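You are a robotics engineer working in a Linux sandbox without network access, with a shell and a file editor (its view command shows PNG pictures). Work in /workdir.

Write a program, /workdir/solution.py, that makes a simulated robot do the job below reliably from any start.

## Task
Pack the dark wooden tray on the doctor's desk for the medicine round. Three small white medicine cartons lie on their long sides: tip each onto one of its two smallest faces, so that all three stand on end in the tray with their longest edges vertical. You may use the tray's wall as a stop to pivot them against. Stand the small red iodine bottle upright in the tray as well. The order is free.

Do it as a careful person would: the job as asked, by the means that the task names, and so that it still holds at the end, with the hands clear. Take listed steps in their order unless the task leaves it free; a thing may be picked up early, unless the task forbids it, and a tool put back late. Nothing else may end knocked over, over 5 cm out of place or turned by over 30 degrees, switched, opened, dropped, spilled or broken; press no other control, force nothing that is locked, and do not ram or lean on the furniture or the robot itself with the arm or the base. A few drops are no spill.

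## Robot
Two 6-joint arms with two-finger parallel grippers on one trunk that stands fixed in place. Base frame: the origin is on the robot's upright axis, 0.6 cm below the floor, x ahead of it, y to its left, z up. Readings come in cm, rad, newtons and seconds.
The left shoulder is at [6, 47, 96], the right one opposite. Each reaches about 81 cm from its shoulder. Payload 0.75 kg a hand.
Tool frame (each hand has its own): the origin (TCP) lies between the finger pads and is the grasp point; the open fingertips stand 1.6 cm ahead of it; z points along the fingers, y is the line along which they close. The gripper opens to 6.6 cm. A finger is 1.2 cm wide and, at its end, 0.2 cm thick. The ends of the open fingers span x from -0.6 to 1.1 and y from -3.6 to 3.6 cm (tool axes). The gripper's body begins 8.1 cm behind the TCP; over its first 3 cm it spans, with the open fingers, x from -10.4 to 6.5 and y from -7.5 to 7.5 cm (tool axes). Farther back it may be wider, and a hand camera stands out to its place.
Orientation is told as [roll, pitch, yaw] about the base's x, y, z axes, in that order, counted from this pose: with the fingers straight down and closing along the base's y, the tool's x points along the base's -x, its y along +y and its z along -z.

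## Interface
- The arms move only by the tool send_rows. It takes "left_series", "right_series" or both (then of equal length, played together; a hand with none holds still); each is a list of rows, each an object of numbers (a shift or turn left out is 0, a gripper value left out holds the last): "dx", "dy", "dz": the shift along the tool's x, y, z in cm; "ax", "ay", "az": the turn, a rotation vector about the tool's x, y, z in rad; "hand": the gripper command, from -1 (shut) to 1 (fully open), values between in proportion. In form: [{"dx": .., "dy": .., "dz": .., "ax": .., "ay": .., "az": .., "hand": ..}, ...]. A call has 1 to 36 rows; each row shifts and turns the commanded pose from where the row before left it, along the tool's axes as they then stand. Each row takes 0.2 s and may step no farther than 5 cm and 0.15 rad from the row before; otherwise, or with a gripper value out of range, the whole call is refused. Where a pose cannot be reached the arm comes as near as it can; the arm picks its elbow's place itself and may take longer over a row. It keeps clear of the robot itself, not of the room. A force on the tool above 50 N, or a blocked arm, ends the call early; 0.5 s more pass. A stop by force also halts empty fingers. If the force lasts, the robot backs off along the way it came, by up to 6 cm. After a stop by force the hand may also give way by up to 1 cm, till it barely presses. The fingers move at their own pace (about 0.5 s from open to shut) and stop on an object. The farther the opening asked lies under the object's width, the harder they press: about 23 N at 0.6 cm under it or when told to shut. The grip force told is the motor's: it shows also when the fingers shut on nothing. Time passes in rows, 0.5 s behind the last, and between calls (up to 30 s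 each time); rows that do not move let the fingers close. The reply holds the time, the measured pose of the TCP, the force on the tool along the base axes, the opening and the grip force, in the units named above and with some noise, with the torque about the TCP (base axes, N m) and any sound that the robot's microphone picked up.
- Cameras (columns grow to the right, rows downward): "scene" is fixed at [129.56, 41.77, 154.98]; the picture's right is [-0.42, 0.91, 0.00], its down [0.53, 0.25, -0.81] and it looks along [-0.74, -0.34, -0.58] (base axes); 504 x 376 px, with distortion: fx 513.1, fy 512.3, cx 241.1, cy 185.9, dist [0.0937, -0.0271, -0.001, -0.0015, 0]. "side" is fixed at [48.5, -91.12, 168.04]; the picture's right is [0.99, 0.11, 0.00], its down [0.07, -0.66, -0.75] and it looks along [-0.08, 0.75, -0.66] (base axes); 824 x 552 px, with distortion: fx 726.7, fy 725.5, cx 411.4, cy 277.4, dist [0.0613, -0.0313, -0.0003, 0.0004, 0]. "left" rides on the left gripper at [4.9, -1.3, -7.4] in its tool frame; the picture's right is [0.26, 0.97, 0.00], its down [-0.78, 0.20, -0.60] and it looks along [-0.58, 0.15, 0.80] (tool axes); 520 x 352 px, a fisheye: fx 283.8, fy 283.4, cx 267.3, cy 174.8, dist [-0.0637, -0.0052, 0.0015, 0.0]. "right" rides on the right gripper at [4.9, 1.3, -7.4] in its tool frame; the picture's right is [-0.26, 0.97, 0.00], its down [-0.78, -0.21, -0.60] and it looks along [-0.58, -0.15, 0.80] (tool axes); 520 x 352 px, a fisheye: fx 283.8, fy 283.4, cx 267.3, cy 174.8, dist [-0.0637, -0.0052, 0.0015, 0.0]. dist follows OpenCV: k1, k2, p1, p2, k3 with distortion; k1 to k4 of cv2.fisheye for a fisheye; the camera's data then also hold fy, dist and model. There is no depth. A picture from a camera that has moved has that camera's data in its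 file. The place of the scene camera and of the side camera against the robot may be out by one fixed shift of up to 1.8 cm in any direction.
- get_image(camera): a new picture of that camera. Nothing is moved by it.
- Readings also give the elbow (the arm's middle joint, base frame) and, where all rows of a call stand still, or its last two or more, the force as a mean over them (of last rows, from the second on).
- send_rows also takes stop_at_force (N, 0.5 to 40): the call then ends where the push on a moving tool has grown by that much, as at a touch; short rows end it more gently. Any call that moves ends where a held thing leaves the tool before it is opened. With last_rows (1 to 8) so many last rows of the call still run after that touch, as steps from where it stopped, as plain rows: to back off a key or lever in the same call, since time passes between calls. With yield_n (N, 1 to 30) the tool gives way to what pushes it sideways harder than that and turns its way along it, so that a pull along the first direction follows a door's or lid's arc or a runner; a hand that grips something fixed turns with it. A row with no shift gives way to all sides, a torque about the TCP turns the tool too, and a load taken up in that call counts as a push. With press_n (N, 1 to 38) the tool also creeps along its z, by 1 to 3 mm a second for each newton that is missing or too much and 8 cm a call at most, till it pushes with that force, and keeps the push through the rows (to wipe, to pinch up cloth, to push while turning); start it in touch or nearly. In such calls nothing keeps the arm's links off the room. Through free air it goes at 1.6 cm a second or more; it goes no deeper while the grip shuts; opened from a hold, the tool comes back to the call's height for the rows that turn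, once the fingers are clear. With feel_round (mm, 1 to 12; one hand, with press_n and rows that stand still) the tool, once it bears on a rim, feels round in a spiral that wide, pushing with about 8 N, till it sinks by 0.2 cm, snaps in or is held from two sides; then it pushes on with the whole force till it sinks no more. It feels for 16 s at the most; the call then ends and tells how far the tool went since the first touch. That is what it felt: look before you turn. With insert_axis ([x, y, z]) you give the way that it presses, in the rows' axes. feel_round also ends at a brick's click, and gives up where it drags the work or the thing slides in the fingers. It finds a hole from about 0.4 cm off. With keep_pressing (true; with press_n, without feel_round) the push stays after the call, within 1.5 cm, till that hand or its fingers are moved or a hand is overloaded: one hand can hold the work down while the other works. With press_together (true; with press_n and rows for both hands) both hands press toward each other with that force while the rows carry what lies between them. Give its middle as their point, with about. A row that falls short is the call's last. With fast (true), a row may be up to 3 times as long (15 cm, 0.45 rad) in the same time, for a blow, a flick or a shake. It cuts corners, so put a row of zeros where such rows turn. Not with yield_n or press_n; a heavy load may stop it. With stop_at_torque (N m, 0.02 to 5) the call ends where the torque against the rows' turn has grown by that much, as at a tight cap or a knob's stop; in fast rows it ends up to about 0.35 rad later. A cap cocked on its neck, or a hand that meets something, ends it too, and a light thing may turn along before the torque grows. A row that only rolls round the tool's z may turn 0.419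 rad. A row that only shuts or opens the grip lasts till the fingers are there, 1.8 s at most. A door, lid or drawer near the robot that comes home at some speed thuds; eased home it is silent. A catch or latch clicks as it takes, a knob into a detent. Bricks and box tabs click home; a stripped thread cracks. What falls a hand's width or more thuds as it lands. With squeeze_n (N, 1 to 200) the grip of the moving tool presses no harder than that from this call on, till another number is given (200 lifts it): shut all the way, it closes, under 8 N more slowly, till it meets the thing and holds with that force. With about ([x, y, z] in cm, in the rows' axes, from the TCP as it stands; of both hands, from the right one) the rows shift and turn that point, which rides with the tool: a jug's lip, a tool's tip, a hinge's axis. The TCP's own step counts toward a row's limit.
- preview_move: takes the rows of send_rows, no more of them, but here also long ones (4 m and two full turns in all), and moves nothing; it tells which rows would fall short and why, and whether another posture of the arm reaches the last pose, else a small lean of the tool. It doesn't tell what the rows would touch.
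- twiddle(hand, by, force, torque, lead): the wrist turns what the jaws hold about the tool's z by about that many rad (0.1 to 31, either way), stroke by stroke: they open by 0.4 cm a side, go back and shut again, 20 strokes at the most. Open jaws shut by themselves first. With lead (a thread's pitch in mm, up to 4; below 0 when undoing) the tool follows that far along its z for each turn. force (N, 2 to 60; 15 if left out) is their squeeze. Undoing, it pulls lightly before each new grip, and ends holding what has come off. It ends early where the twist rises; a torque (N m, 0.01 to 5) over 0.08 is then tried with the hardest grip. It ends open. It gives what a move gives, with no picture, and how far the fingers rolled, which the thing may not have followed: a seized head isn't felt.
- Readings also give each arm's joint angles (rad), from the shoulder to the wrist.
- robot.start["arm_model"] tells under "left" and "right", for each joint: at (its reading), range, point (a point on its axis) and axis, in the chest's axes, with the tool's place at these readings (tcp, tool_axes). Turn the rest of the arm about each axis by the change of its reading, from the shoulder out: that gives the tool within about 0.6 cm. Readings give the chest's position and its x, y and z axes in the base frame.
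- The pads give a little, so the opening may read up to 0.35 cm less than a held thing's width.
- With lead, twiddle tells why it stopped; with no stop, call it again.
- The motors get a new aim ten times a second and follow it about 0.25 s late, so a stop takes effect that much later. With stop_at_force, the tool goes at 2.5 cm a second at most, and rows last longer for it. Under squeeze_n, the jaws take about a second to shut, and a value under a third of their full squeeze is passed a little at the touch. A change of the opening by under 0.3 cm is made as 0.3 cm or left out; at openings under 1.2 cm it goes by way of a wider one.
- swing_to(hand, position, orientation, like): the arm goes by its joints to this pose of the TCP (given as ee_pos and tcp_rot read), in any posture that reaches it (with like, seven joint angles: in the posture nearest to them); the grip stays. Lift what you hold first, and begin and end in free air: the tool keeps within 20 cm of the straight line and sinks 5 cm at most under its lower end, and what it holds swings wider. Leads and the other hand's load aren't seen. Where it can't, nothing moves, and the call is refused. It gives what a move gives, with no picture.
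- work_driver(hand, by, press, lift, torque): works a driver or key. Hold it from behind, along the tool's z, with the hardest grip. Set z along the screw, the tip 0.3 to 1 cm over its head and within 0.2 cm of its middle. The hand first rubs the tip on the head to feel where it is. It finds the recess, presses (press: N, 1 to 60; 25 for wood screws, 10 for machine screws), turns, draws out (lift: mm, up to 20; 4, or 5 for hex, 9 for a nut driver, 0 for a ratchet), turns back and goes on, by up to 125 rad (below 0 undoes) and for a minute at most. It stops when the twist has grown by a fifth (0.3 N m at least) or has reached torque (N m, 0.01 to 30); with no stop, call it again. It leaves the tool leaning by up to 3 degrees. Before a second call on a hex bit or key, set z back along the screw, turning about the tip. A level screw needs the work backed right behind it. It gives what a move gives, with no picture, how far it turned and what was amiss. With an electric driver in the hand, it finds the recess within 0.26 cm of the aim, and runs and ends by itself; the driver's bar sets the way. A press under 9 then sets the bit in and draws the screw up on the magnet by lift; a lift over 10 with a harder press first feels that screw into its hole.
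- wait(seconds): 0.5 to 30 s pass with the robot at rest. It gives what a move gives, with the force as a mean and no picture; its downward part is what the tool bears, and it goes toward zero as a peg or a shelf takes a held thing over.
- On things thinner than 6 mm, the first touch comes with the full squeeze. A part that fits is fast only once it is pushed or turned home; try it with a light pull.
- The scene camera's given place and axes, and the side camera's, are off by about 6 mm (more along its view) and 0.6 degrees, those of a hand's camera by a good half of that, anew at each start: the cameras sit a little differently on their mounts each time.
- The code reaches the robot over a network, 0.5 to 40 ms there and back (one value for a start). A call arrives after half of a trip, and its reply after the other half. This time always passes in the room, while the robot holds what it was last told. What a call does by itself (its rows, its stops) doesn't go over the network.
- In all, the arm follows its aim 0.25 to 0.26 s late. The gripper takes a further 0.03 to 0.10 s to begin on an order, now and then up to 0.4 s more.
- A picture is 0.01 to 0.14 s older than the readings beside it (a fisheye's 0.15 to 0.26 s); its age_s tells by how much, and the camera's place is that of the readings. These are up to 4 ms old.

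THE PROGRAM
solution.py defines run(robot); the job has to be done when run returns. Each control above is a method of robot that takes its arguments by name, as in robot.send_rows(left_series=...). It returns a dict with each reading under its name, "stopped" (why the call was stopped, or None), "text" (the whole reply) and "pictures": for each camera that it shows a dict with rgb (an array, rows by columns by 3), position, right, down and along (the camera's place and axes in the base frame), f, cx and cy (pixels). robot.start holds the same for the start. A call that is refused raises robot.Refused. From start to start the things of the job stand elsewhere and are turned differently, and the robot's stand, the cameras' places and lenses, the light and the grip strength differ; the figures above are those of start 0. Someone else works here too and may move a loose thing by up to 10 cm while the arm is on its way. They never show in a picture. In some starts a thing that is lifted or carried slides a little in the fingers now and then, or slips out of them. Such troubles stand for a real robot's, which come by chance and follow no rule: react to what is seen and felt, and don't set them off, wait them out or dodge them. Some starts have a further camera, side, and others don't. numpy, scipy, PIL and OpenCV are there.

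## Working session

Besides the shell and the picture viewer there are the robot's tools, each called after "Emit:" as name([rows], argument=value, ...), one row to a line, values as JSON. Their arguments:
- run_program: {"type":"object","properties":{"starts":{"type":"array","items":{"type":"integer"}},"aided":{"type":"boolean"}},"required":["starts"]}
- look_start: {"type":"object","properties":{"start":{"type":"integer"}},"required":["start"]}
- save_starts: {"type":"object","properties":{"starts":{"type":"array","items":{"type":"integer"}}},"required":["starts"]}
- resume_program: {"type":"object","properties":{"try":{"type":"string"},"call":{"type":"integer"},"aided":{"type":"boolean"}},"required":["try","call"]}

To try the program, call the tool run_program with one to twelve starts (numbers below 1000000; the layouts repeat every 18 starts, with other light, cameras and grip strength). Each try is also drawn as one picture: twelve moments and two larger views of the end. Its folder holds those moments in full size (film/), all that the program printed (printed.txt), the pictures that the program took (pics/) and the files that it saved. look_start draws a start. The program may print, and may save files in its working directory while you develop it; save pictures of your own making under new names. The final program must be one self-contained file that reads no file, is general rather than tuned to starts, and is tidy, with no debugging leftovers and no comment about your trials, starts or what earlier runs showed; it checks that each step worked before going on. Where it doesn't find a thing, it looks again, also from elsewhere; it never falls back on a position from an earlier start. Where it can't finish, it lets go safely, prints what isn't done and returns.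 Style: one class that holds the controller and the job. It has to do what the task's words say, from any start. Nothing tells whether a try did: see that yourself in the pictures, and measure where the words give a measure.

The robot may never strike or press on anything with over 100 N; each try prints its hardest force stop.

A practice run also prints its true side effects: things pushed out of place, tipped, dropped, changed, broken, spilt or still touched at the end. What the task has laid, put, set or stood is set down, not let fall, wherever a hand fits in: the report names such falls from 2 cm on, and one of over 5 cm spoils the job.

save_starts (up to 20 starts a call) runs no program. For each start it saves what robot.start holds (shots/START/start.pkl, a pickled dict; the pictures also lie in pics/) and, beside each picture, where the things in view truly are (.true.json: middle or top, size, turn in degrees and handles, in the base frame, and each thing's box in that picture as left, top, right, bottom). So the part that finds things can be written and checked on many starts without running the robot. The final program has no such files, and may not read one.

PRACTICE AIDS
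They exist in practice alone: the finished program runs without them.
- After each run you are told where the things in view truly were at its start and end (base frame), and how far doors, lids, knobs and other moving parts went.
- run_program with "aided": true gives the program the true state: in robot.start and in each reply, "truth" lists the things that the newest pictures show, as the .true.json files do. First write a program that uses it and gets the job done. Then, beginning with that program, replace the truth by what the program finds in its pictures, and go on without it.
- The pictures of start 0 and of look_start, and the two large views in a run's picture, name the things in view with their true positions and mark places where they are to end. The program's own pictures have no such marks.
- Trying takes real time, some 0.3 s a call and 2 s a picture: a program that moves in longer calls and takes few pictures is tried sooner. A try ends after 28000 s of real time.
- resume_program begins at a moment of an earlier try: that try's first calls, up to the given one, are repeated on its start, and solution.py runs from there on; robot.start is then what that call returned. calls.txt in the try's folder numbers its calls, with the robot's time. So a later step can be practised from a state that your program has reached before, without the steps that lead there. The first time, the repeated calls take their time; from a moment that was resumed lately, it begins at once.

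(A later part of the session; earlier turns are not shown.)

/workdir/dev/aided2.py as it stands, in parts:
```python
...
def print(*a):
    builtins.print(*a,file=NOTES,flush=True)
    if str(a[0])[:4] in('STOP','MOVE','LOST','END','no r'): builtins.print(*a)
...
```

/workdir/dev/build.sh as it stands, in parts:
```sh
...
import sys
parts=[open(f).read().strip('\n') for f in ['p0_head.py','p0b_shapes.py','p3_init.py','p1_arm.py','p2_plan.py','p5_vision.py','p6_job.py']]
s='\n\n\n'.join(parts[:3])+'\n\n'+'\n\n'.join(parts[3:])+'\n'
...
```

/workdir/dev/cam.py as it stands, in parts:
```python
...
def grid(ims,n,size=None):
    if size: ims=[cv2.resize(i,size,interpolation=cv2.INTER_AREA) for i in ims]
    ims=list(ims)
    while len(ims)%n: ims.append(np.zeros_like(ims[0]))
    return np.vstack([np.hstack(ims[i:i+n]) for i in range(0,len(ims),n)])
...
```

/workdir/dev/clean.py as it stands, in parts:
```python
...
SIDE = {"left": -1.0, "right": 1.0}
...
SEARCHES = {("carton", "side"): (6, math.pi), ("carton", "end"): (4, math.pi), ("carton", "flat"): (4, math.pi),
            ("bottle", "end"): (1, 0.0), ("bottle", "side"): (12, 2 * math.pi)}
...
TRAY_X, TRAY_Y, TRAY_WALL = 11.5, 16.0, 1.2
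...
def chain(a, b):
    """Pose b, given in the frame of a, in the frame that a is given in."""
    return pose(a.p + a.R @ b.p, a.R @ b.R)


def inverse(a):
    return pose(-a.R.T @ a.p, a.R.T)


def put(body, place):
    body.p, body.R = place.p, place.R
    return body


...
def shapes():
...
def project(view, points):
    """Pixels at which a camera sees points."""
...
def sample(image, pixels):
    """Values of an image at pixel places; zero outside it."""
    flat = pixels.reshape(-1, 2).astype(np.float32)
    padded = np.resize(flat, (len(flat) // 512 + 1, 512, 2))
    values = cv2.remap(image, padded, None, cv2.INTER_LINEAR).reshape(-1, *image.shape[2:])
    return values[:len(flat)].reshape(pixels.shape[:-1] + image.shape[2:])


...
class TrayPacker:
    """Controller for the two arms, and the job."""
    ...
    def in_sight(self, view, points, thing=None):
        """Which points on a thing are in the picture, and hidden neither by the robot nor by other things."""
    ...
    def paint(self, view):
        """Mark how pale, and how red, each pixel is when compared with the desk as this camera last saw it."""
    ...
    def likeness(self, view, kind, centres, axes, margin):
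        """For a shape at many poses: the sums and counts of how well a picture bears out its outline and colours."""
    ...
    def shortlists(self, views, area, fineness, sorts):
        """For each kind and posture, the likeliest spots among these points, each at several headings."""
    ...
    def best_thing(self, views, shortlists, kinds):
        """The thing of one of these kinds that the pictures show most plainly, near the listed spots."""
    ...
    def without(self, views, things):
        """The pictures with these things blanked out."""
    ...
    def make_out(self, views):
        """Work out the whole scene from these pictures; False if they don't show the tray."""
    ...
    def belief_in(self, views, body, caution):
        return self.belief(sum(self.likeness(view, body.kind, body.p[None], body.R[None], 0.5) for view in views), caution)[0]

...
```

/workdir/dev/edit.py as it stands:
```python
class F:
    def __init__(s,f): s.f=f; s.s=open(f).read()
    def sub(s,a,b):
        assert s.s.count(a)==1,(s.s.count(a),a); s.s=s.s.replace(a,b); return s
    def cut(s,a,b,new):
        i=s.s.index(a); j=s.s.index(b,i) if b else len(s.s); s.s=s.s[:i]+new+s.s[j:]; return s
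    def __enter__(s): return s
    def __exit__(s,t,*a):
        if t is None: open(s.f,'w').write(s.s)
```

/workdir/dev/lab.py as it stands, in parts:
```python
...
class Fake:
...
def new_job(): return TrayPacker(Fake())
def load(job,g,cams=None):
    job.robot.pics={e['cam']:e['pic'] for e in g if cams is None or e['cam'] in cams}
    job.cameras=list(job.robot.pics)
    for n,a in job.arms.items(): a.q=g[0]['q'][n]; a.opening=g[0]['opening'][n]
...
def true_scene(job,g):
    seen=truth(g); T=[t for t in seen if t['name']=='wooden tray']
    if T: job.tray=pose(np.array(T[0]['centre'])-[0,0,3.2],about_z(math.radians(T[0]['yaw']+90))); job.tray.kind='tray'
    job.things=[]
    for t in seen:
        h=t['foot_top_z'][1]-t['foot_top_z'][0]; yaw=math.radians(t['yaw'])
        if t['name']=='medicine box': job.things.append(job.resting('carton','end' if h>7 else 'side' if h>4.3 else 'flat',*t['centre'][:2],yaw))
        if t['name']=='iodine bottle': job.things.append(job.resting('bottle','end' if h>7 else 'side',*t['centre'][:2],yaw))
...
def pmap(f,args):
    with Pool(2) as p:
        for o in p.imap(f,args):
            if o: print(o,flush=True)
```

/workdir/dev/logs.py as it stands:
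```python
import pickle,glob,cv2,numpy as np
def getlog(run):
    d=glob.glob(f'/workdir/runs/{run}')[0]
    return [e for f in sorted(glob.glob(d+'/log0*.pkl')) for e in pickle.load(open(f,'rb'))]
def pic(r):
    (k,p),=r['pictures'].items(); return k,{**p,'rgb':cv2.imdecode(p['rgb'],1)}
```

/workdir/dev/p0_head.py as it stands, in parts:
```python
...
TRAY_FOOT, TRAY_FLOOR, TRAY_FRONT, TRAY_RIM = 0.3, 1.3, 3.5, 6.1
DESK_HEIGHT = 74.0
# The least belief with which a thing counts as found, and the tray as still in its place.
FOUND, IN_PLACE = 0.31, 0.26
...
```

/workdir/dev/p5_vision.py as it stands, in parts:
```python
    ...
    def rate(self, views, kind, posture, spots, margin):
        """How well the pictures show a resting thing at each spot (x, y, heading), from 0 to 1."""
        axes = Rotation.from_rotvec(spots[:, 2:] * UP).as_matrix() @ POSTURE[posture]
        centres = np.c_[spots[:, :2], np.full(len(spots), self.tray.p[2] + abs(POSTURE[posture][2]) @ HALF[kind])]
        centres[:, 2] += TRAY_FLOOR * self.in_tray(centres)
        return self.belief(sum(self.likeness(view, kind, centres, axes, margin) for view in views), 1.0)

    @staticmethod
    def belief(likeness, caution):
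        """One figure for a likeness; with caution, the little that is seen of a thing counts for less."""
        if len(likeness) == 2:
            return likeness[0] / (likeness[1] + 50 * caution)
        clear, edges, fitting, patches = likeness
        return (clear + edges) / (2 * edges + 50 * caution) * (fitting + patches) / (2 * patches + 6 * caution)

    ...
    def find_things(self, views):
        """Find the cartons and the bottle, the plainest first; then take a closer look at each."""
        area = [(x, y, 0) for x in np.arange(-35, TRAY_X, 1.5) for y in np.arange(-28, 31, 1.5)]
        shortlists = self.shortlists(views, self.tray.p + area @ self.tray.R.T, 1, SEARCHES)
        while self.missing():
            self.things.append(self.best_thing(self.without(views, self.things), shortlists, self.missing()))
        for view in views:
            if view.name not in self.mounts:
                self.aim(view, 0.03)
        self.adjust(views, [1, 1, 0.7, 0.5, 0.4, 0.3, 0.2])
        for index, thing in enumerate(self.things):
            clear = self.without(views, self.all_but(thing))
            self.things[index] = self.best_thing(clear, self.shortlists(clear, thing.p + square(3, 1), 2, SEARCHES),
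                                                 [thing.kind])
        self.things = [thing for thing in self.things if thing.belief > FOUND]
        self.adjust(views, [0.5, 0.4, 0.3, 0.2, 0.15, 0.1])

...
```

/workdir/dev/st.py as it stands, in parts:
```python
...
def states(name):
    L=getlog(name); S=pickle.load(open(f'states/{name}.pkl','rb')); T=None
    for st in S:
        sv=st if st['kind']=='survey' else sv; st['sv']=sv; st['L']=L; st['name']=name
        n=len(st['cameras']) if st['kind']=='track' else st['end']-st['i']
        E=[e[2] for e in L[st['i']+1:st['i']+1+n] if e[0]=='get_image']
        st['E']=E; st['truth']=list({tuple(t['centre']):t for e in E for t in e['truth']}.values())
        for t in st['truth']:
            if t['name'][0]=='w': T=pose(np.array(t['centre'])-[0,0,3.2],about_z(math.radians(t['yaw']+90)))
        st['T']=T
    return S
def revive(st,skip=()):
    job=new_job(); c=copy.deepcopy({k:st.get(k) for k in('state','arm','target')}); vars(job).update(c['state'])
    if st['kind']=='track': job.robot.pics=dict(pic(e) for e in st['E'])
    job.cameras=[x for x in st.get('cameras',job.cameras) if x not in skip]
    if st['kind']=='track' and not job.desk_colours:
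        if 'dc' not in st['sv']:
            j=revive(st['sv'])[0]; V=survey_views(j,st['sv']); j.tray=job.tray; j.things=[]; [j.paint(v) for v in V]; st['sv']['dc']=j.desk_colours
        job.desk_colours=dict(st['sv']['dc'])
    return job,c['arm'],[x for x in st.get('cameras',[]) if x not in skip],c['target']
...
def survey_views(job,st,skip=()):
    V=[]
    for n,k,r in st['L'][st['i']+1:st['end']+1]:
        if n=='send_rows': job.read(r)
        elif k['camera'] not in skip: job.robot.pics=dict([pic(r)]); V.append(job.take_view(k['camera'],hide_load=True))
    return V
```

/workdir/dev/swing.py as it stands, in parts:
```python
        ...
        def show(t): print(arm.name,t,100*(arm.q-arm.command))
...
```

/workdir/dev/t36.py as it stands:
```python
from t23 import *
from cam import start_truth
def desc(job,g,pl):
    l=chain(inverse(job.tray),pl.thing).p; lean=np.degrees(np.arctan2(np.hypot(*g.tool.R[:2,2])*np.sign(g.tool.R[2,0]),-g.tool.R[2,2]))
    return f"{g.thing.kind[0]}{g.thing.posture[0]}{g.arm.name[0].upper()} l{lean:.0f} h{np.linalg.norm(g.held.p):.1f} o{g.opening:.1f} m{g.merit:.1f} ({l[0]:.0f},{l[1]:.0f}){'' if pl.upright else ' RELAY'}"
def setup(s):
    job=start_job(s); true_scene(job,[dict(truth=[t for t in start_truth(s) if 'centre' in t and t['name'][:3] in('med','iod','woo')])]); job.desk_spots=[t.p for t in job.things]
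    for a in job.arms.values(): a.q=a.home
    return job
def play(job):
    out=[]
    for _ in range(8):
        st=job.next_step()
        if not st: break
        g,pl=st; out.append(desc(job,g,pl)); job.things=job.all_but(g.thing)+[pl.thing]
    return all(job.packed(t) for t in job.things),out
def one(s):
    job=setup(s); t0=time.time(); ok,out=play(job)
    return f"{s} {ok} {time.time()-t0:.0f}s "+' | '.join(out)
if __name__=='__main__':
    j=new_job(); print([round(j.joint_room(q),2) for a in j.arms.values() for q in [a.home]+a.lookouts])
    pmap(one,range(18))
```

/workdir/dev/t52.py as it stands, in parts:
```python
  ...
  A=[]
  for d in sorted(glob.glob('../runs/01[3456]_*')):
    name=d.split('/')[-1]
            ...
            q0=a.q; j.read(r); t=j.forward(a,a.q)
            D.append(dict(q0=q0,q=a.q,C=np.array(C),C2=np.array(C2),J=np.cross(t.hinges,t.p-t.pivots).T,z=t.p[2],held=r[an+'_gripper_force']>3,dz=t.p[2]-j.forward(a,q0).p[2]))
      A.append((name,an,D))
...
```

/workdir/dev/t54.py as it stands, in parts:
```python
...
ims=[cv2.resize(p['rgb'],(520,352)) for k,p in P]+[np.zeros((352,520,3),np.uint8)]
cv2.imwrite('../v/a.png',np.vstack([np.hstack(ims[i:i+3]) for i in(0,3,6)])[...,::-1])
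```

View /workdir/v/a.png

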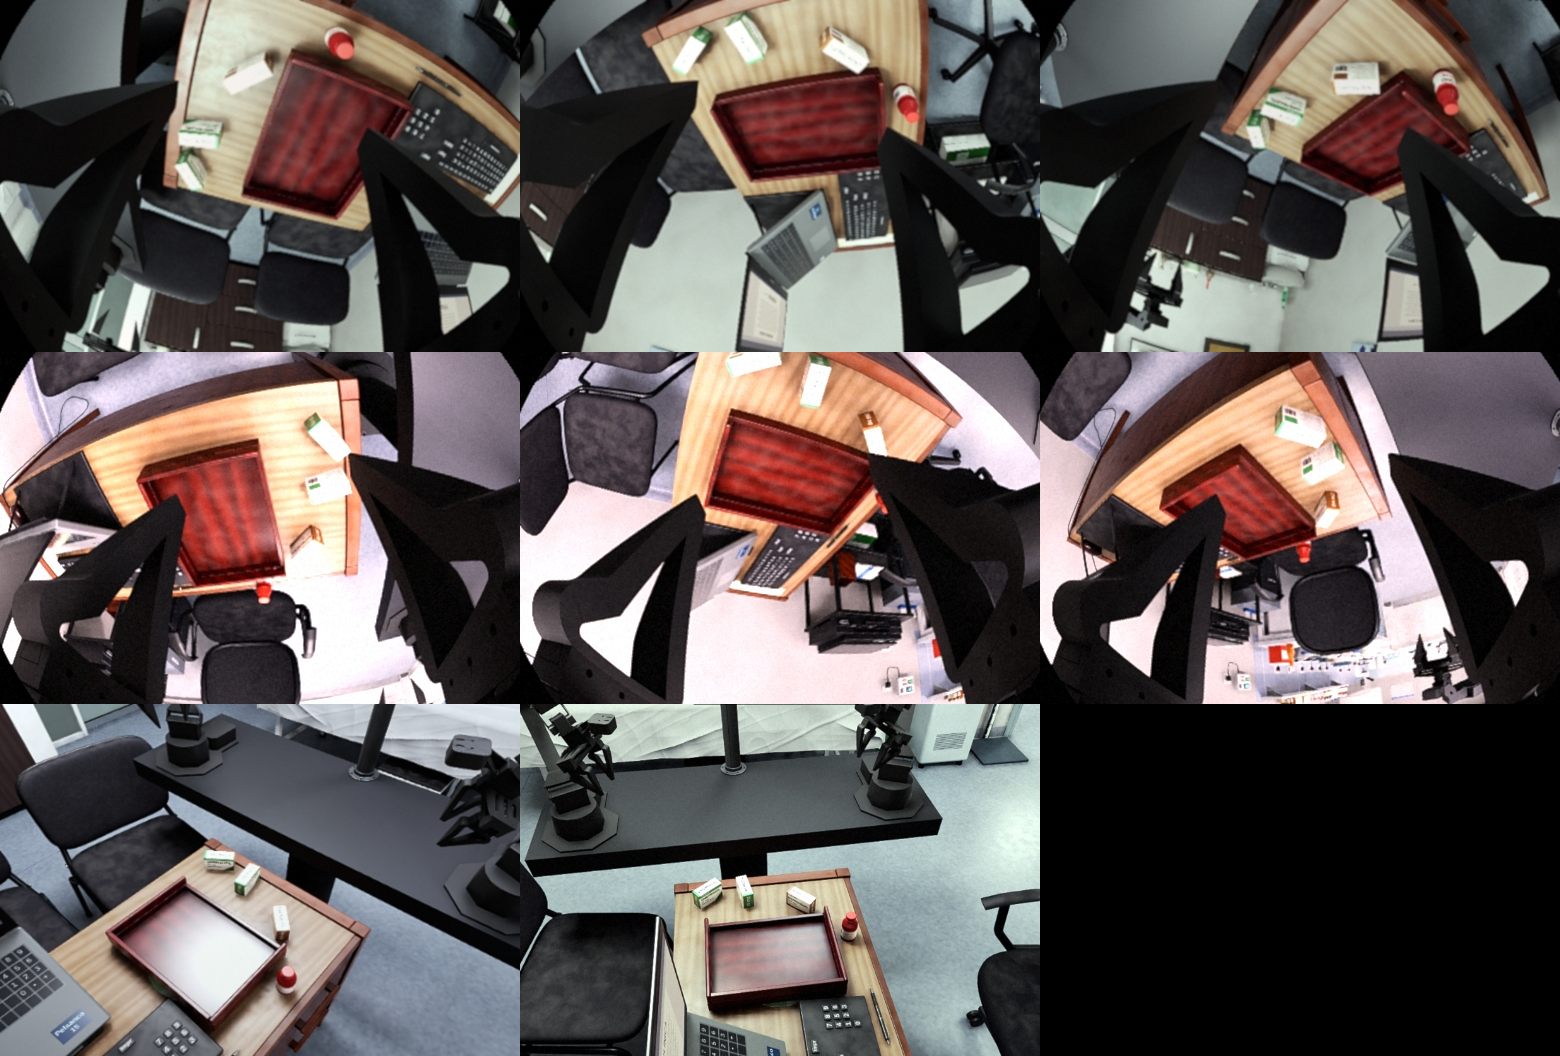

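```bash
cd /workdir/dev; cat replay.py; cat > t55.py <<'E'
from st import *
name=sys.argv[1]
L=getlog(name); job=TrayPacker(Record(start=L[0][2])); job.robot=Fake()
st=dict(L=L,i=0,end=18); V=survey_views(job,st); job.make_out(V)
g=[dict(truth=e[2]['truth']) for e in L[1:19] if e[0]=='get_image']
j=new_job(); true_scene(j,g)
for t in j.things:
    put(t,chain(job.tray,chain(inverse(j.tray),t)))
    print(t.kind,t.p,job.belief_in(V,t,1.0))
    for v in V:
        l=job.likeness(v,t.kind,t.p[None],t.R[None],0.45)[:,0]; print('   ',v.name,l,(l[0]+l[1])/(2*l[1]+1e-9),(l[2]+l[3])/(2*l[3]+1e-9))
ims=[cv2.resize(np.uint8(127*(1+v.marks[...,0])*v.free),(520,352)) for v in V]+[np.zeros((352,520),np.uint8)]
cv2.imwrite('../v/a.png',np.vstack([np.hstack(ims[i:i+3]) for i in(0,3,6)]))
cv2.imwrite('../v/b.png',grid([show(job,v,[t for t in j.things if t.p[1]>10 and not t.round],(380,300),k=6) for v in V],4))
E
python t55.py 018_start55
```

```text
"""Replays logged runs with their own solution.py and dumps the state before each track / make_out."""
import os; os.environ['OMP_NUM_THREADS']='1'; os.environ['OPENBLAS_NUM_THREADS']='1'
import sys,copy,io,contextlib
from logs import *
cv2.setNumThreads(1)
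from multiprocessing import Pool
class Diverged(Exception): pass
def fat(r): return {**r,'pictures':{k:{**p,'rgb':cv2.imdecode(p['rgb'],1)} for k,p in r['pictures'].items()}}
class Replay:
    class Refused(Exception): pass
    def __init__(s,L): s.L=L; s.i=0; s.start=fat(L[0][2])
    def nxt(s,n,k):
        s.i+=1
        if s.i>=len(s.L) or s.L[s.i][0]!=n or set(k)!=set(s.L[s.i][1]): raise Diverged(s.i)
        if s.L[s.i][2] is None: raise s.Refused()
        return fat(s.L[s.i][2])
    def get_image(s,**k): return s.nxt('get_image',k)
    def send_rows(s,**k): return s.nxt('send_rows',k)
def one(d):
    name=d.split('/')[-1]; L=getlog(name); ns={}
    src=open(d+'/solution.py').read(); exec(src[:src.index('import pickle, time')],ns); out=[]
    class J(ns['TrayPacker']):
        def snap(s,**k):
            st={a:b for a,b in vars(s).items() if a not in('robot','finger','body','shapes')}
            st=copy.deepcopy(dict(state=st,**k,i=s.robot.i))
            g=st['state']['grip']
            if g: g.cloud=None; g.last_view.both=g.last_view.marks=None
            return st
        def track(s,arm,cameras,target=None):
            out.append(s.snap(kind='track',arm=arm,cameras=cameras,target=target)); return super().track(arm,cameras,target)
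        def look_round(s,*a):
            out.append(s.snap(kind='survey')); v=super().look_round(*a); out[-1]['end']=s.robot.i; return v
    r=Replay(L)
    try:
        with contextlib.redirect_stdout(io.StringIO()): J(r).pack()
    except Diverged as e: pass
    pickle.dump(out,open(f'states/{name}.pkl','wb'))
    return f'{name} {r.i}/{len(L)-1} {len(out)}'
if __name__=='__main__':
    with Pool(2) as p:
        for o in p.imap(one,sorted(sum((glob.glob('/workdir/runs/'+a) for a in sys.argv[1:]),[]))): print(o,flush=True)
carton [ 31.03 -11.54  76.97] 0.407626467866514
    left [20.14 36.   -2.01  3.69] 0.7796801725915067 0.2276835909075327
    left [25.16 36.    2.05  2.05] 0.8494063566010439 0.9999999997556875
    left [11.79 36.    1.07  2.03] 0.6638023869766653 0.7626524521334471
    right [21.38 32.    0.98  2.24] 0.8340902458746045 0.7189831235394237
    right [10.11 18.    2.51  2.51] 0.7808465593174093 0.999999999800759
    right [23.24 36.    3.15  4.19] 0.8227853112636307 0.875649441092039
    scene [14.45 36.   -0.86  4.8 ] 0.7006588909263783 0.41036982477818085
    side [14.23 36.    0.8   4.44] 0.6976812084418988 0.590613722949398
carton [32.11 -1.35 76.97] 0.48762704514960614
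    left [ 9.44 29.   -0.67  4.47] 0.6628355322098727 0.4247448342522597
    left [18.14 36.    3.1   3.32] 0.7518818163105063 0.967805239940351
    left [19.24 36.    4.53  5.07] 0.7672648512548269 0.9468517336407624
    right [20.5  36.    1.22  4.56] 0.7846715417064191 0.6340653887797901
    right [24.97 32.    2.3   2.41] 0.8900903686741988 0.9772546533712526
    right [15.08 36.    2.66  4.55] 0.7094688266417194 0.7923412896212968
    scene [21.12 36.    0.42  2.93] 0.7933882805926015 0.5709764131886553
    side [25.59 36.    1.02  1.69] 0.8554105642650265 0.8004971044873584
carton [38.11 13.41 76.97] 0.28899471906970126
    left [-4.32 36.   -1.43  3.05] 0.4399666372211597 0.26519106089769656
    left [19.11 36.    2.54  3.11] 0.765444023730985 0.908573215836777
    left [20.42 36.    2.86  4.82] 0.7836497475594717 0.796548813529626
    right [-3.65 36.   -1.49  3.89] 0.44927650109965134 0.30889905015048363
    right [18.6  27.    0.63  0.63] 0.8444059005333685 0.9999999992075604
    right [14.09 36.   -0.01  2.49] 0.6957498722509603 0.49862357619786346
    scene [-0.87 36.    0.7   2.1 ] 0.48786160680305213 0.6672428497074449
    side [13.07 36.   -1.3   4.27] 0.6815703064108599 0.34721956085447775
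bottle [50.19 23.62 78.72] 0.516138122578559
    left [40.89 52.    3.13  4.56] 0.8931583292123304 0.8431303931642543
    left [34.68 46.    5.67  6.98] 0.8770042307903496 0.9062653690058294
    left [34.33 46.    5.25  7.21] 0.8731803725500148 0.864244490433311
    right [24.59 42.    2.06  7.73] 0.7927477459018428 0.6334164370053211
    right [14.54 19.   -0.19  3.4 ] 0.8826486123003326 0.47209230314648915
    right [23.05 42.    1.29  8.2 ] 0.7744422739368159 0.5785107705361183
    scene [29.62 50.    1.62  5.14] 0.7962185811916838 0.6580593544290918
    side [29.53 44.    0.69  6.9 ] 0.8355584957287946 0.5501292358212716
```

View /workdir/v/a.png

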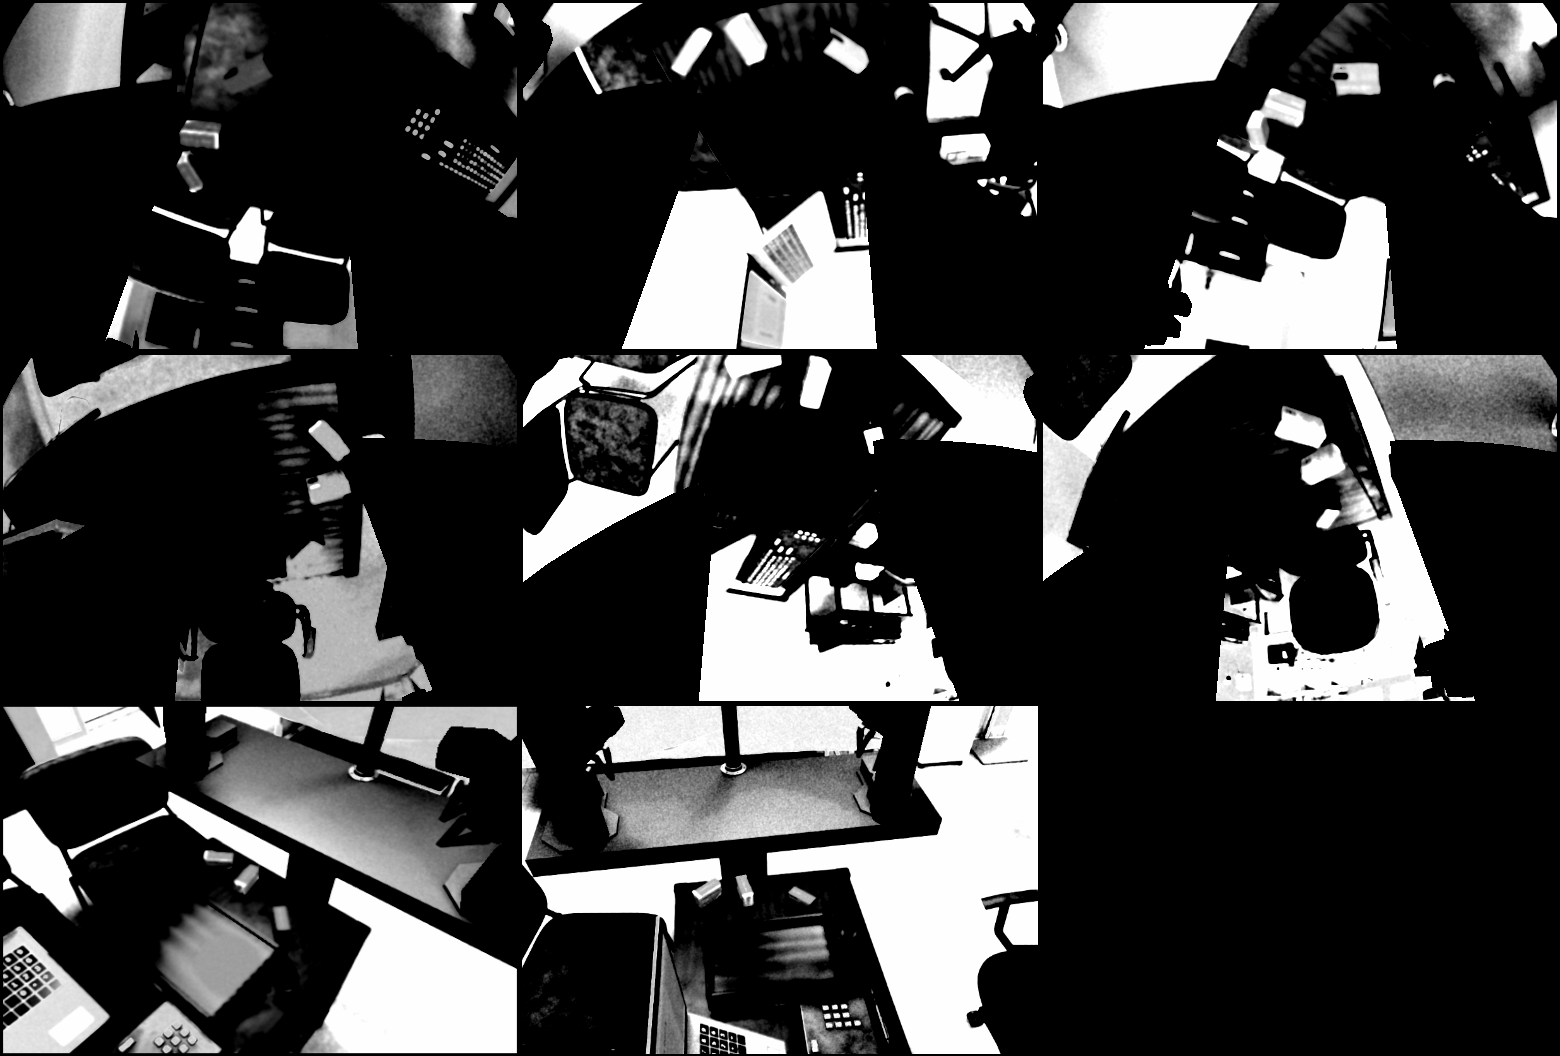

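View /workdir/v/b.png

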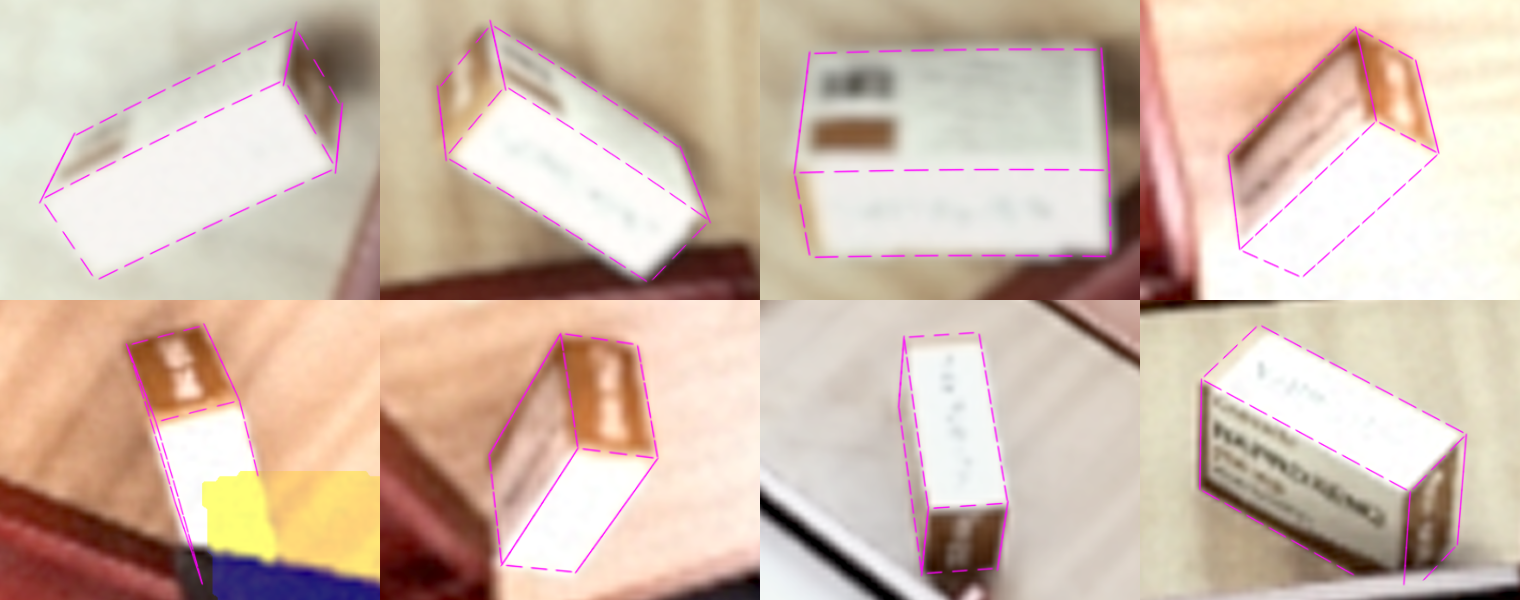

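```bash
cd /workdir/dev; cat > sv.py <<'E'
"""registered surveys of all logged runs"""
from st import *
import re
os.makedirs('svs',exist_ok=True)
def spans(name,L):
    out=[]
    for l in open(f'../runs/{name}/notes.txt'):
        m=re.match(r'\[(\d+)\] !?survey',l)
        if not m: continue
        end=int(m.group(1)); i=end
        while not(L[i][0]=='get_image' and L[i][1]['camera']=='left'): i-=1
        while L[i][0]=='get_image' and L[i][1]['camera']=='left':
            first=i; i-=1; n=0
            while n<2 and 'left_series' in L[i][1] and len(L[i][1]['left_series'])>0 and 'ax' in L[i][1]['left_series'][-1]: i-=1; n+=1
        out.append((first-2,end))
    return out
def build(name):
    f=f'svs/{name}.pkl'
    if os.path.exists(f): return
    L=getlog(name); job=TrayPacker(Record(start=L[0][2])); job.robot=Fake(); out=[]; T=None
    for i,end in spans(name,L):
        E=[e[2] for e in L[i+1:end+1] if e[0]=='get_image']
        if any(E[0][a+'_gripper_force']>3 for a in SIDE): continue
        before=copy.deepcopy({k:v for k,v in vars(job).items() if k in('arms','mounts','desk_colours')})
        V=survey_views(job,dict(L=L,i=i,end=end)); job.make_out(V)
        j=new_job(); j.tray=T; true_scene(j,E); T=j.tray
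        for t in j.things: put(t,chain(job.tray,chain(inverse(j.tray),t)))
        out.append(copy.deepcopy(dict(name=name,i=i,end=end,before=before,tray=job.tray,true=j.things,found=job.things,poses=[(v.p,v.R) for v in V],L=[None]*(i+1)+L[i+1:end+1])))
    pickle.dump(out,open(f,'wb')); return f"{name} {[len(s['poses']) for s in out]} {[len(s['true']) for s in out]}"
def svs(name): return pickle.load(open(f'svs/{name}.pkl','rb'))
def raw(s,skip=()):
    job=new_job(); vars(job).update(copy.deepcopy(s['before'])); return job,survey_views(job,s,skip)
def registered(s,skip=()):
    job,V=raw(s); job.tray=s['tray']
    for v,(p,R) in zip(V,s['poses']): v.p,v.R=p,R; job.paint(v)
    return job,[v for v in V if v.name not in skip]
SV=sorted(os.path.basename(f)[:-4] for f in glob.glob('svs/*.pkl'))
if __name__=='__main__': pmap(build,sorted(os.path.basename(d) for a in sys.argv[1:] for d in glob.glob('../runs/'+a)))
E
time python sv.py '018*' '016*' '015*' '014*' '013*' | cut -c1-90
```

```text
multiprocessing.pool.RemoteTraceback: 
"""
Traceback (most recent call last):
  File "/workdir/dev/sv.py", line 23, in build
    if any(E[0][a+'_gripper_force']>3 for a in SIDE): continue
       ~~~^^^^^^^^^^^^^^^^^^^^^^^^^^^^^^^^^^^^^^^^^^
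  File "/workdir/dev/sv.py", line 23, in <genexpr>
    if any(E[0][a+'_gripper_force']>3 for a in SIDE): continue
           ~~~~^^^^^^^^^^^^^^^^^^^^
KeyError: 'left_gripper_force'
"""

The above exception was the direct cause of the following exception:

Traceback (most recent call last):
  File "/workdir/dev/sv.py", line 38, in <module>
    if __name__=='__main__': pmap(build,sorted(os.path.basename(d) for a in sys.argv[1:] for d in glob.glob('../runs/'+a)))
                             ~~~~^^^^^^^^^^^^^^^^^^^^^^^^^^^^^^^^^^^^^^^^^^^^^^^^^^^^^^^^^^^^^^^^^^^^^^^^^^^^^^^^^^^^^^^^^^
  File "/workdir/dev/lab.py", line 52, in pmap
    for o in p.imap(f,args):
             ~~~~~~^^^^^^^^
KeyError: 'left_gripper_force'

real	0m0.315s
user	0m0.279s
sys	0m0.068s
```

```bash
cd /workdir/dev; python - <<'E'
from edit import F
with F('sv.py') as f:
    f.sub("if any(E[0][a+'_gripper_force']>3 for a in SIDE)","if any(L[i+1][2][a+'_gripper_force']>3 for a in SIDE)")
    f.sub("while n<2 and","while n<1 and")
E
time python sv.py '018*' '016*' '015*' '014*' '013*' > /tmp/sv.txt 2>&1; cut -c1-70 /tmp/sv.txt
```

```text
Still running in the background as job /tmp/bash_jobs.1000/0f1ce268daac (pid 3337).
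```

```bash
cd /workdir/dev; grep -v '\[8, 8, 8, 8, 8\] \[4, 4, 4, 4, 4\]' /tmp/sv.txt | cut -c1-100; cat > t56.py <<'E'
"""mine false candidates"""
from sv import *
def one(name):
    out=[];keep=[]
    S=svs(name)
    for n in sorted({0,min(2,len(S)-1),len(S)-1}|({1,4,9,12} if name=='018_start55' else set())):
        s=S[n]; job,V=registered(s); C=job.without(V,s['true'])
        if len(s['true'])!=4: continue
        area=[(x,y,0) for x in np.arange(-35,TRAY_X,1.5) for y in np.arange(-28,31,1.5)]
        sl=job.shortlists(C,job.tray.p+area@job.tray.R.T,1,SEARCHES); F=[]
        for r in range(2):
            C2=job.without(C,F); F+=[job.best_thing(C2,{k:v},[k[0]]) for k,v in sl.items()]
        tb=[job.belief_in(job.without(V,[o for o in s['true'] if o is not t]),t,1.0) for t in s['true']]
        f=max(F,key=lambda t:t.belief); keep.append((n,F)); l=chain(inverse(job.tray),f).p
        out.append(f"{min(tb):.2f}/{f.belief:.2f}{f.kind[0]}({l[0]:.0f},{l[1]:.0f})")
    pickle.dump(keep,open(f'/tmp/false_{name}_{sys.argv[1]}.pkl','wb'))
    return name[9:]+' '+' '.join(out)
pmap(one,SV)
E
time python t56.py 0
```

```text
014_start13 [8, 8, 8, 8, 8, 8] [4, 4, 4, 4, 4, 4]
014_start15 [8, 8, 8, 8, 8, 8] [4, 4, 4, 4, 4, 4]
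014_start25 [8, 8, 8, 8, 8, 8, 8] [4, 4, 4, 4, 4, 4, 4]
015_start26 [8, 8, 8, 8, 8, 8] [4, 4, 4, 4, 4, 4]
015_start29 [8, 8, 8, 8, 8, 8] [4, 4, 4, 4, 4, 4]
015_start3 [8, 8, 8, 8, 8, 8] [4, 4, 4, 4, 4, 4]
015_start43 [8, 8, 8, 8, 8, 8] [4, 4, 4, 4, 4, 4]
016_start15 [7, 7, 7, 7, 7, 7, 7] [4, 4, 4, 4, 4, 4, 4]
016_start26 [7, 7, 7, 7, 7] [4, 4, 4, 4, 4]
016_start45 [7, 7, 7, 7, 7] [4, 4, 4, 4, 4]
016_start46 [7, 7, 7, 7, 7] [4, 4, 4, 4, 4]
016_start47 [7, 7, 7, 7, 7, 7] [4, 4, 4, 4, 4, 4]
016_start48 [7, 7, 7, 7, 7] [4, 4, 4, 4, 4]
018_start55 [8, 8, 12, 8, 8, 8, 8, 12, 8, 8, 8, 8, 12, 8, 8, 8, 8, 8, 8, 12] [4, 4, 4, 4, 4, 4, 4, 4
018_start56 [8, 8, 8, 8, 8, 8] [4, 4, 4, 4, 4, 4]
40 0.42/0.23c(-30,31) 0.37/0.23c(-29,31) 0.44/0.23c(-28,26)
41 0.41/0.24c(-32,9) 0.46/0.26c(-32,-9) 0.37/0.27c(-32,-10)
13 0.53/0.23c(-34,7) 0.49/0.23b(-29,-11) 0.44/0.22c(-34,7)
15 0.42/0.27c(-34,-5) 0.43/0.28c(-34,-5) 0.40/0.27c(-34,-5)
21 0.44/0.21c(-33,21) 0.40/0.21c(-33,18) 0.38/0.24c(3,-5)
22 0.44/0.26b(-29,-15) 0.40/0.25c(5,-8) 0.40/0.25b(-29,-15)
25 0.43/0.32c(-32,-7) 0.37/0.33c(-33,-5) 0.36/0.32c(-33,-6)
5 0.44/0.20c(-32,-9) 0.47/0.26c(7,3) 0.48/0.32b(-29,-16)
26 0.51/0.23c(-33,-0) 0.54/0.23c(-35,-25) 0.11/0.45b(-1,8)
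29 0.48/0.24c(-32,21) 0.47/0.25c(-32,21) 0.40/0.23c(-32,12)
3 0.34/0.23b(-29,-13) 0.34/0.26c(6,-6) 0.48/0.24c(-29,3)
31 0.52/0.27b(-32,-10) 0.44/0.22b(-28,-18) 0.44/0.22c(-36,-11)
42 0.44/0.26c(-35,-11) 0.47/0.26c(-35,-11) 0.40/0.26c(-35,-11)
43 0.46/0.25c(-26,28) 0.52/0.26c(-26,28) 0.43/0.26c(-26,28)
44 0.43/0.22c(-33,-8) 0.46/0.26c(4,0) 0.33/0.22c(-33,2)
7 0.46/0.26c(-26,28) 0.38/0.26c(-26,28) 0.36/0.25c(-27,28)
15 0.45/0.24c(-34,-5) 0.40/0.25c(5,-8) 0.42/0.23c(-34,-5)
26 0.50/0.21b(-29,-11) 0.49/0.27c(4,0) 0.35/0.25c(-4,-7)
45 0.47/0.27b(-28,-10) 0.40/0.24c(4,-4) 0.35/0.23b(-28,-18)
46 0.50/0.29b(-28,-17) 0.52/0.24c(-36,-11) 0.44/0.26c(-36,-8)
47 0.41/0.28c(-32,10) 0.43/0.29c(-32,10) 0.38/0.29c(-32,10)
48 0.49/0.20b(-28,-11) 0.43/0.21c(5,-7) 0.43/0.21c(-22,28)
49 0.53/0.22c(-23,27) 0.37/0.23b(-28,-19) 0.29/0.24c(7,-1)
50 0.49/0.40c(-32,-6) 0.45/0.39c(-32,-6) 0.47/0.43c(-32,-6)
51 0.46/0.28c(-33,9) 0.42/0.28c(-33,9) 0.43/0.28c(-33,9)
52 0.48/0.25c(-32,6) 0.45/0.26c(-32,-5) 0.40/0.24c(-23,29)
53 0.49/0.24c(-33,3) 0.47/0.26c(-33,2) 0.35/0.26c(-33,2)
54 0.47/0.20b(-29,-12) 0.30/0.22b(-29,-12) 0.30/0.24b(-29,-12)
55 0.29/0.25c(-33,16) 0.23/0.32c(-34,22) 0.26/0.28c(-34,15) 0.24/0.36c(-34,22) 0.24/0.36c(-34,22) 0.27/0.30c(-34,15) 0.26/0.30c(-34,15)
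56 0.42/0.25c(-32,10) 0.41/0.24c(-32,10) 0.39/0.27c(-32,10)
57 0.44/0.24b(-28,-21) 0.42/0.31c(5,-7) 0.32/0.27c(6,-7)
58 0.41/0.27b(-29,-9) 0.37/0.25c(6,-8) 0.39/0.24b(-29,-9)
real	3m31.572s
user	6m19.313s
sys	0m34.822s
```

```bash
cd /workdir/dev; cat > t57.py <<'E'
from sv import *
ims=[]
for name in ['018_start55','018_start50','016_start47','018_start57']:
    s=svs(name)[0]; job,V=registered(s)
    g=np.stack(np.meshgrid(np.arange(-40,30,.2),np.arange(-36,36,.2),[0],indexing='ij'),-1)[:,:,0]
    P=job.tray.p+g@job.tray.R.T; A=[]
    for v in V:
        u=project(v,P); c=sample(v.lens['rgb'].astype(np.float32),u); c[sample(v.free,u)<.9]=np.nan; A.append(c)
    im=np.nan_to_num(np.nanmedian(A,0)).astype(np.uint8)[...,::-1].copy()
    im[::50]=(255,255,0); im[:,30::50]=(255,255,0); ims.append(im)
cv2.imwrite('../v/a.png',np.hstack(ims))
from t36 import setup
L=np.array([chain(inverse(j.tray),t).p for j in map(setup,range(18)) for t in j.things]); print(L.min(0),L.max(0))
L=np.array([chain(inverse(s['tray']),t).p for n in SV for s in svs(n) for t in s['true']]); print(L.min(0),L.max(0))
E
python t57.py 2>&1 | grep -v -i warn
```

```text
[-24.81 -21.83   2.5 ] [-5.16 22.78  4.25]
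[-24.93 -21.83   2.5 ] [ 5.98 22.78  5.55]
```

View /workdir/v/a.png

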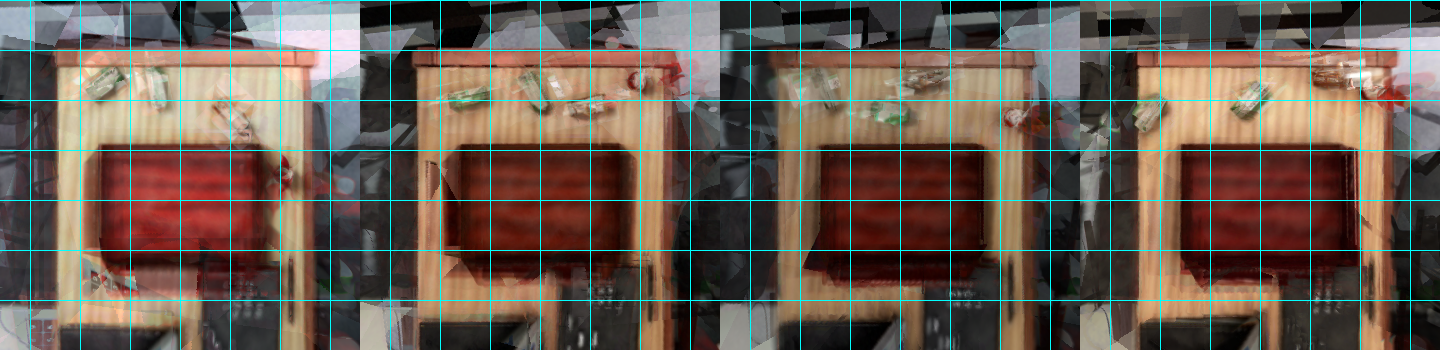

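```bash
cd /workdir/dev; python - <<'E'
from edit import F
with F('p0_head.py') as f:
    f.sub('''DESK_HEIGHT = 74.0
''','''# The desk's rough height, and how far its top extends from the tray's middle to the front and to each side.
DESK_HEIGHT, DESK_FRONT, DESK_SIDE = 74.0, 28.0, 25.0
''')
with F('p5_vision.py') as f:
    f.sub('''        return self.belief(sum(self.likeness(view, kind, centres, axes, margin) for view in views), 1.0)
''','''        x, y, _ = ((centres - self.tray.p) @ self.tray.R).T
        on_desk = (-DESK_FRONT < x) & (x < TRAY_X + 4) & (abs(y) < DESK_SIDE)
        return on_desk * self.belief(sum(self.likeness(view, kind, centres, axes, margin) for view in views), 1.0)
''')
    f.sub("np.arange(-35, TRAY_X, 1.5) for y in np.arange(-28, 31, 1.5)]","np.arange(1 - DESK_FRONT, TRAY_X, 1.5) for y in np.arange(1 - DESK_SIDE, DESK_SIDE, 1.5)]")
with F('t56.py') as f:
    f.sub("np.arange(-35,TRAY_X,1.5) for y in np.arange(-28,31,1.5)]","np.arange(1 - DESK_FRONT, TRAY_X, 1.5) for y in np.arange(1 - DESK_SIDE, DESK_SIDE, 1.5)]")
    f.sub("sorted({0,min(2,len(S)-1),len(S)-1}|({1,4,9,12} if name=='018_start55' else set()))","range(len(S)) if name!='018_start55' else (0,1,2,4,9,12,18,19)")
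    f.sub("out.append(f\"{min(tb):.2f}/{f.belief:.2f}{f.kind[0]}({l[0]:.0f},{l[1]:.0f})\")","out.append(f\"{min(tb):.2f}/{f.belief:.2f}{f.kind[0]}({l[0]:.0f},{l[1]:.0f})\" if min(tb)-f.belief<0.09 else '')")
    f.sub("return name[9:]+' '+' '.join(out)","return name[9:]+' '+' '.join(out) if any(out) else None")
E
time python t56.py 1
```

```text
26    0.10/0.46b(-1,8) 0.10/0.49b(-1,8) 0.11/0.43b(-1,7)
29    0.36/0.28c(6,-9) 0.34/0.26c(6,-6) 
3  0.33/0.26c(6,-7) 0.34/0.26c(6,-6)   
49     0.29/0.23c(6,-0)
51    0.36/0.29c(-4,-7) 
55 0.29/0.25b(-6,-8) 0.23/0.25b(-26,-18) 0.26/0.22b(-26,-18) 0.24/0.24b(-26,-18) 0.24/0.18b(-5,-6) 0.27/0.29c(2,-1) 0.22/0.19b(-6,-9) 0.26/0.25b(-3,-12)
57     0.32/0.29c(6,-6)
real	4m23.120s
user	7m59.410s
sys	0m31.399s
```

```bash
cd /workdir/dev; cat > t58.py <<'E'
"""cache samples of true and false candidates"""
from sv import *
def feats(job,V,t,others):
    shape=job.shapes[t.kind]; E=[];K=[]
    job.things=others
    for vi,(v,c) in enumerate(zip(V,job.without(V,others))):
        eye=(v.p-t.p)@t.R; facing=(shape.faces*(eye-shape.points)).sum(2)>0; e=facing[0]!=facing[1]
        P=shape.points[e][:,None,None]+np.array([-.9,-.45,-.22,.22,.45,.9])[:,None,None]*shape.bulges[e][:,None,None]+np.array([-.45,0,.45])[:,None]*shape.tangents[e][:,None,None]
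        s=sample(c.both,project(v,t.p+P@t.R.T)); ok=s[:,[1,4],1,3].min(1)>0.99
        vis=job.in_sight(v,t.p+shape.points[e]@t.R.T)
        E.append((s[ok][...,:3]-v.desk,vis[ok],np.full(ok.sum(),vi)))
        pts=t.p+shape.skin.points@t.R.T; s=sample(c.both,project(v,pts)); w=np.maximum(shape.skin.normals@eye/np.linalg.norm(eye)-.15,0)*(s[:,3]>.99); ok=w>0
        K.append((s[ok,:3]-v.desk,w[ok],shape.skin.red[ok],job.in_sight(v,pts)[ok],(shape.skin.normals@t.R.T)[ok,2],np.full(ok.sum(),vi)))
    return [np.concatenate(x) for x in zip(*E)],[np.concatenate(x) for x in zip(*K)]
def one(name):
    out=[]; S=svs(name)
    for n,F in pickle.load(open(f'/tmp/false_{name}_{sys.argv[1]}.pkl','rb')):
        if name=='015_start26' and n>2: continue
        s=S[n]; job,V=raw(s); job.tray=s['tray']
        for v,(p,R) in zip(V,s['poses']): v.p,v.R=p,R; job.paint(v); v.desk=job.desk_colours[v.name]
        for t in s['true']:
            o=[x for x in s['true'] if x is not t]; f=[x for x in s['found'] if np.linalg.norm(x.p-t.p)<1 and x.posture==t.posture]
            out.append((1,name,n,t.kind,t.posture,chain(inverse(job.tray),t).p,*feats(job,V,f[0] if f else t,o)))
        for t in sorted(F,key=lambda t:-t.belief)[:6]: out.append((0,name,n,t.kind,t.posture,chain(inverse(job.tray),t).p,*feats(job,V,t,s['true'])))
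    pickle.dump(out,open(f'/tmp/feat_{name}_{sys.argv[1]}.pkl','wb'))
pmap(one,SV)
E
time python t58.py 1
```

```text
real	0m34.694s
user	1m6.360s
sys	0m0.930s
```

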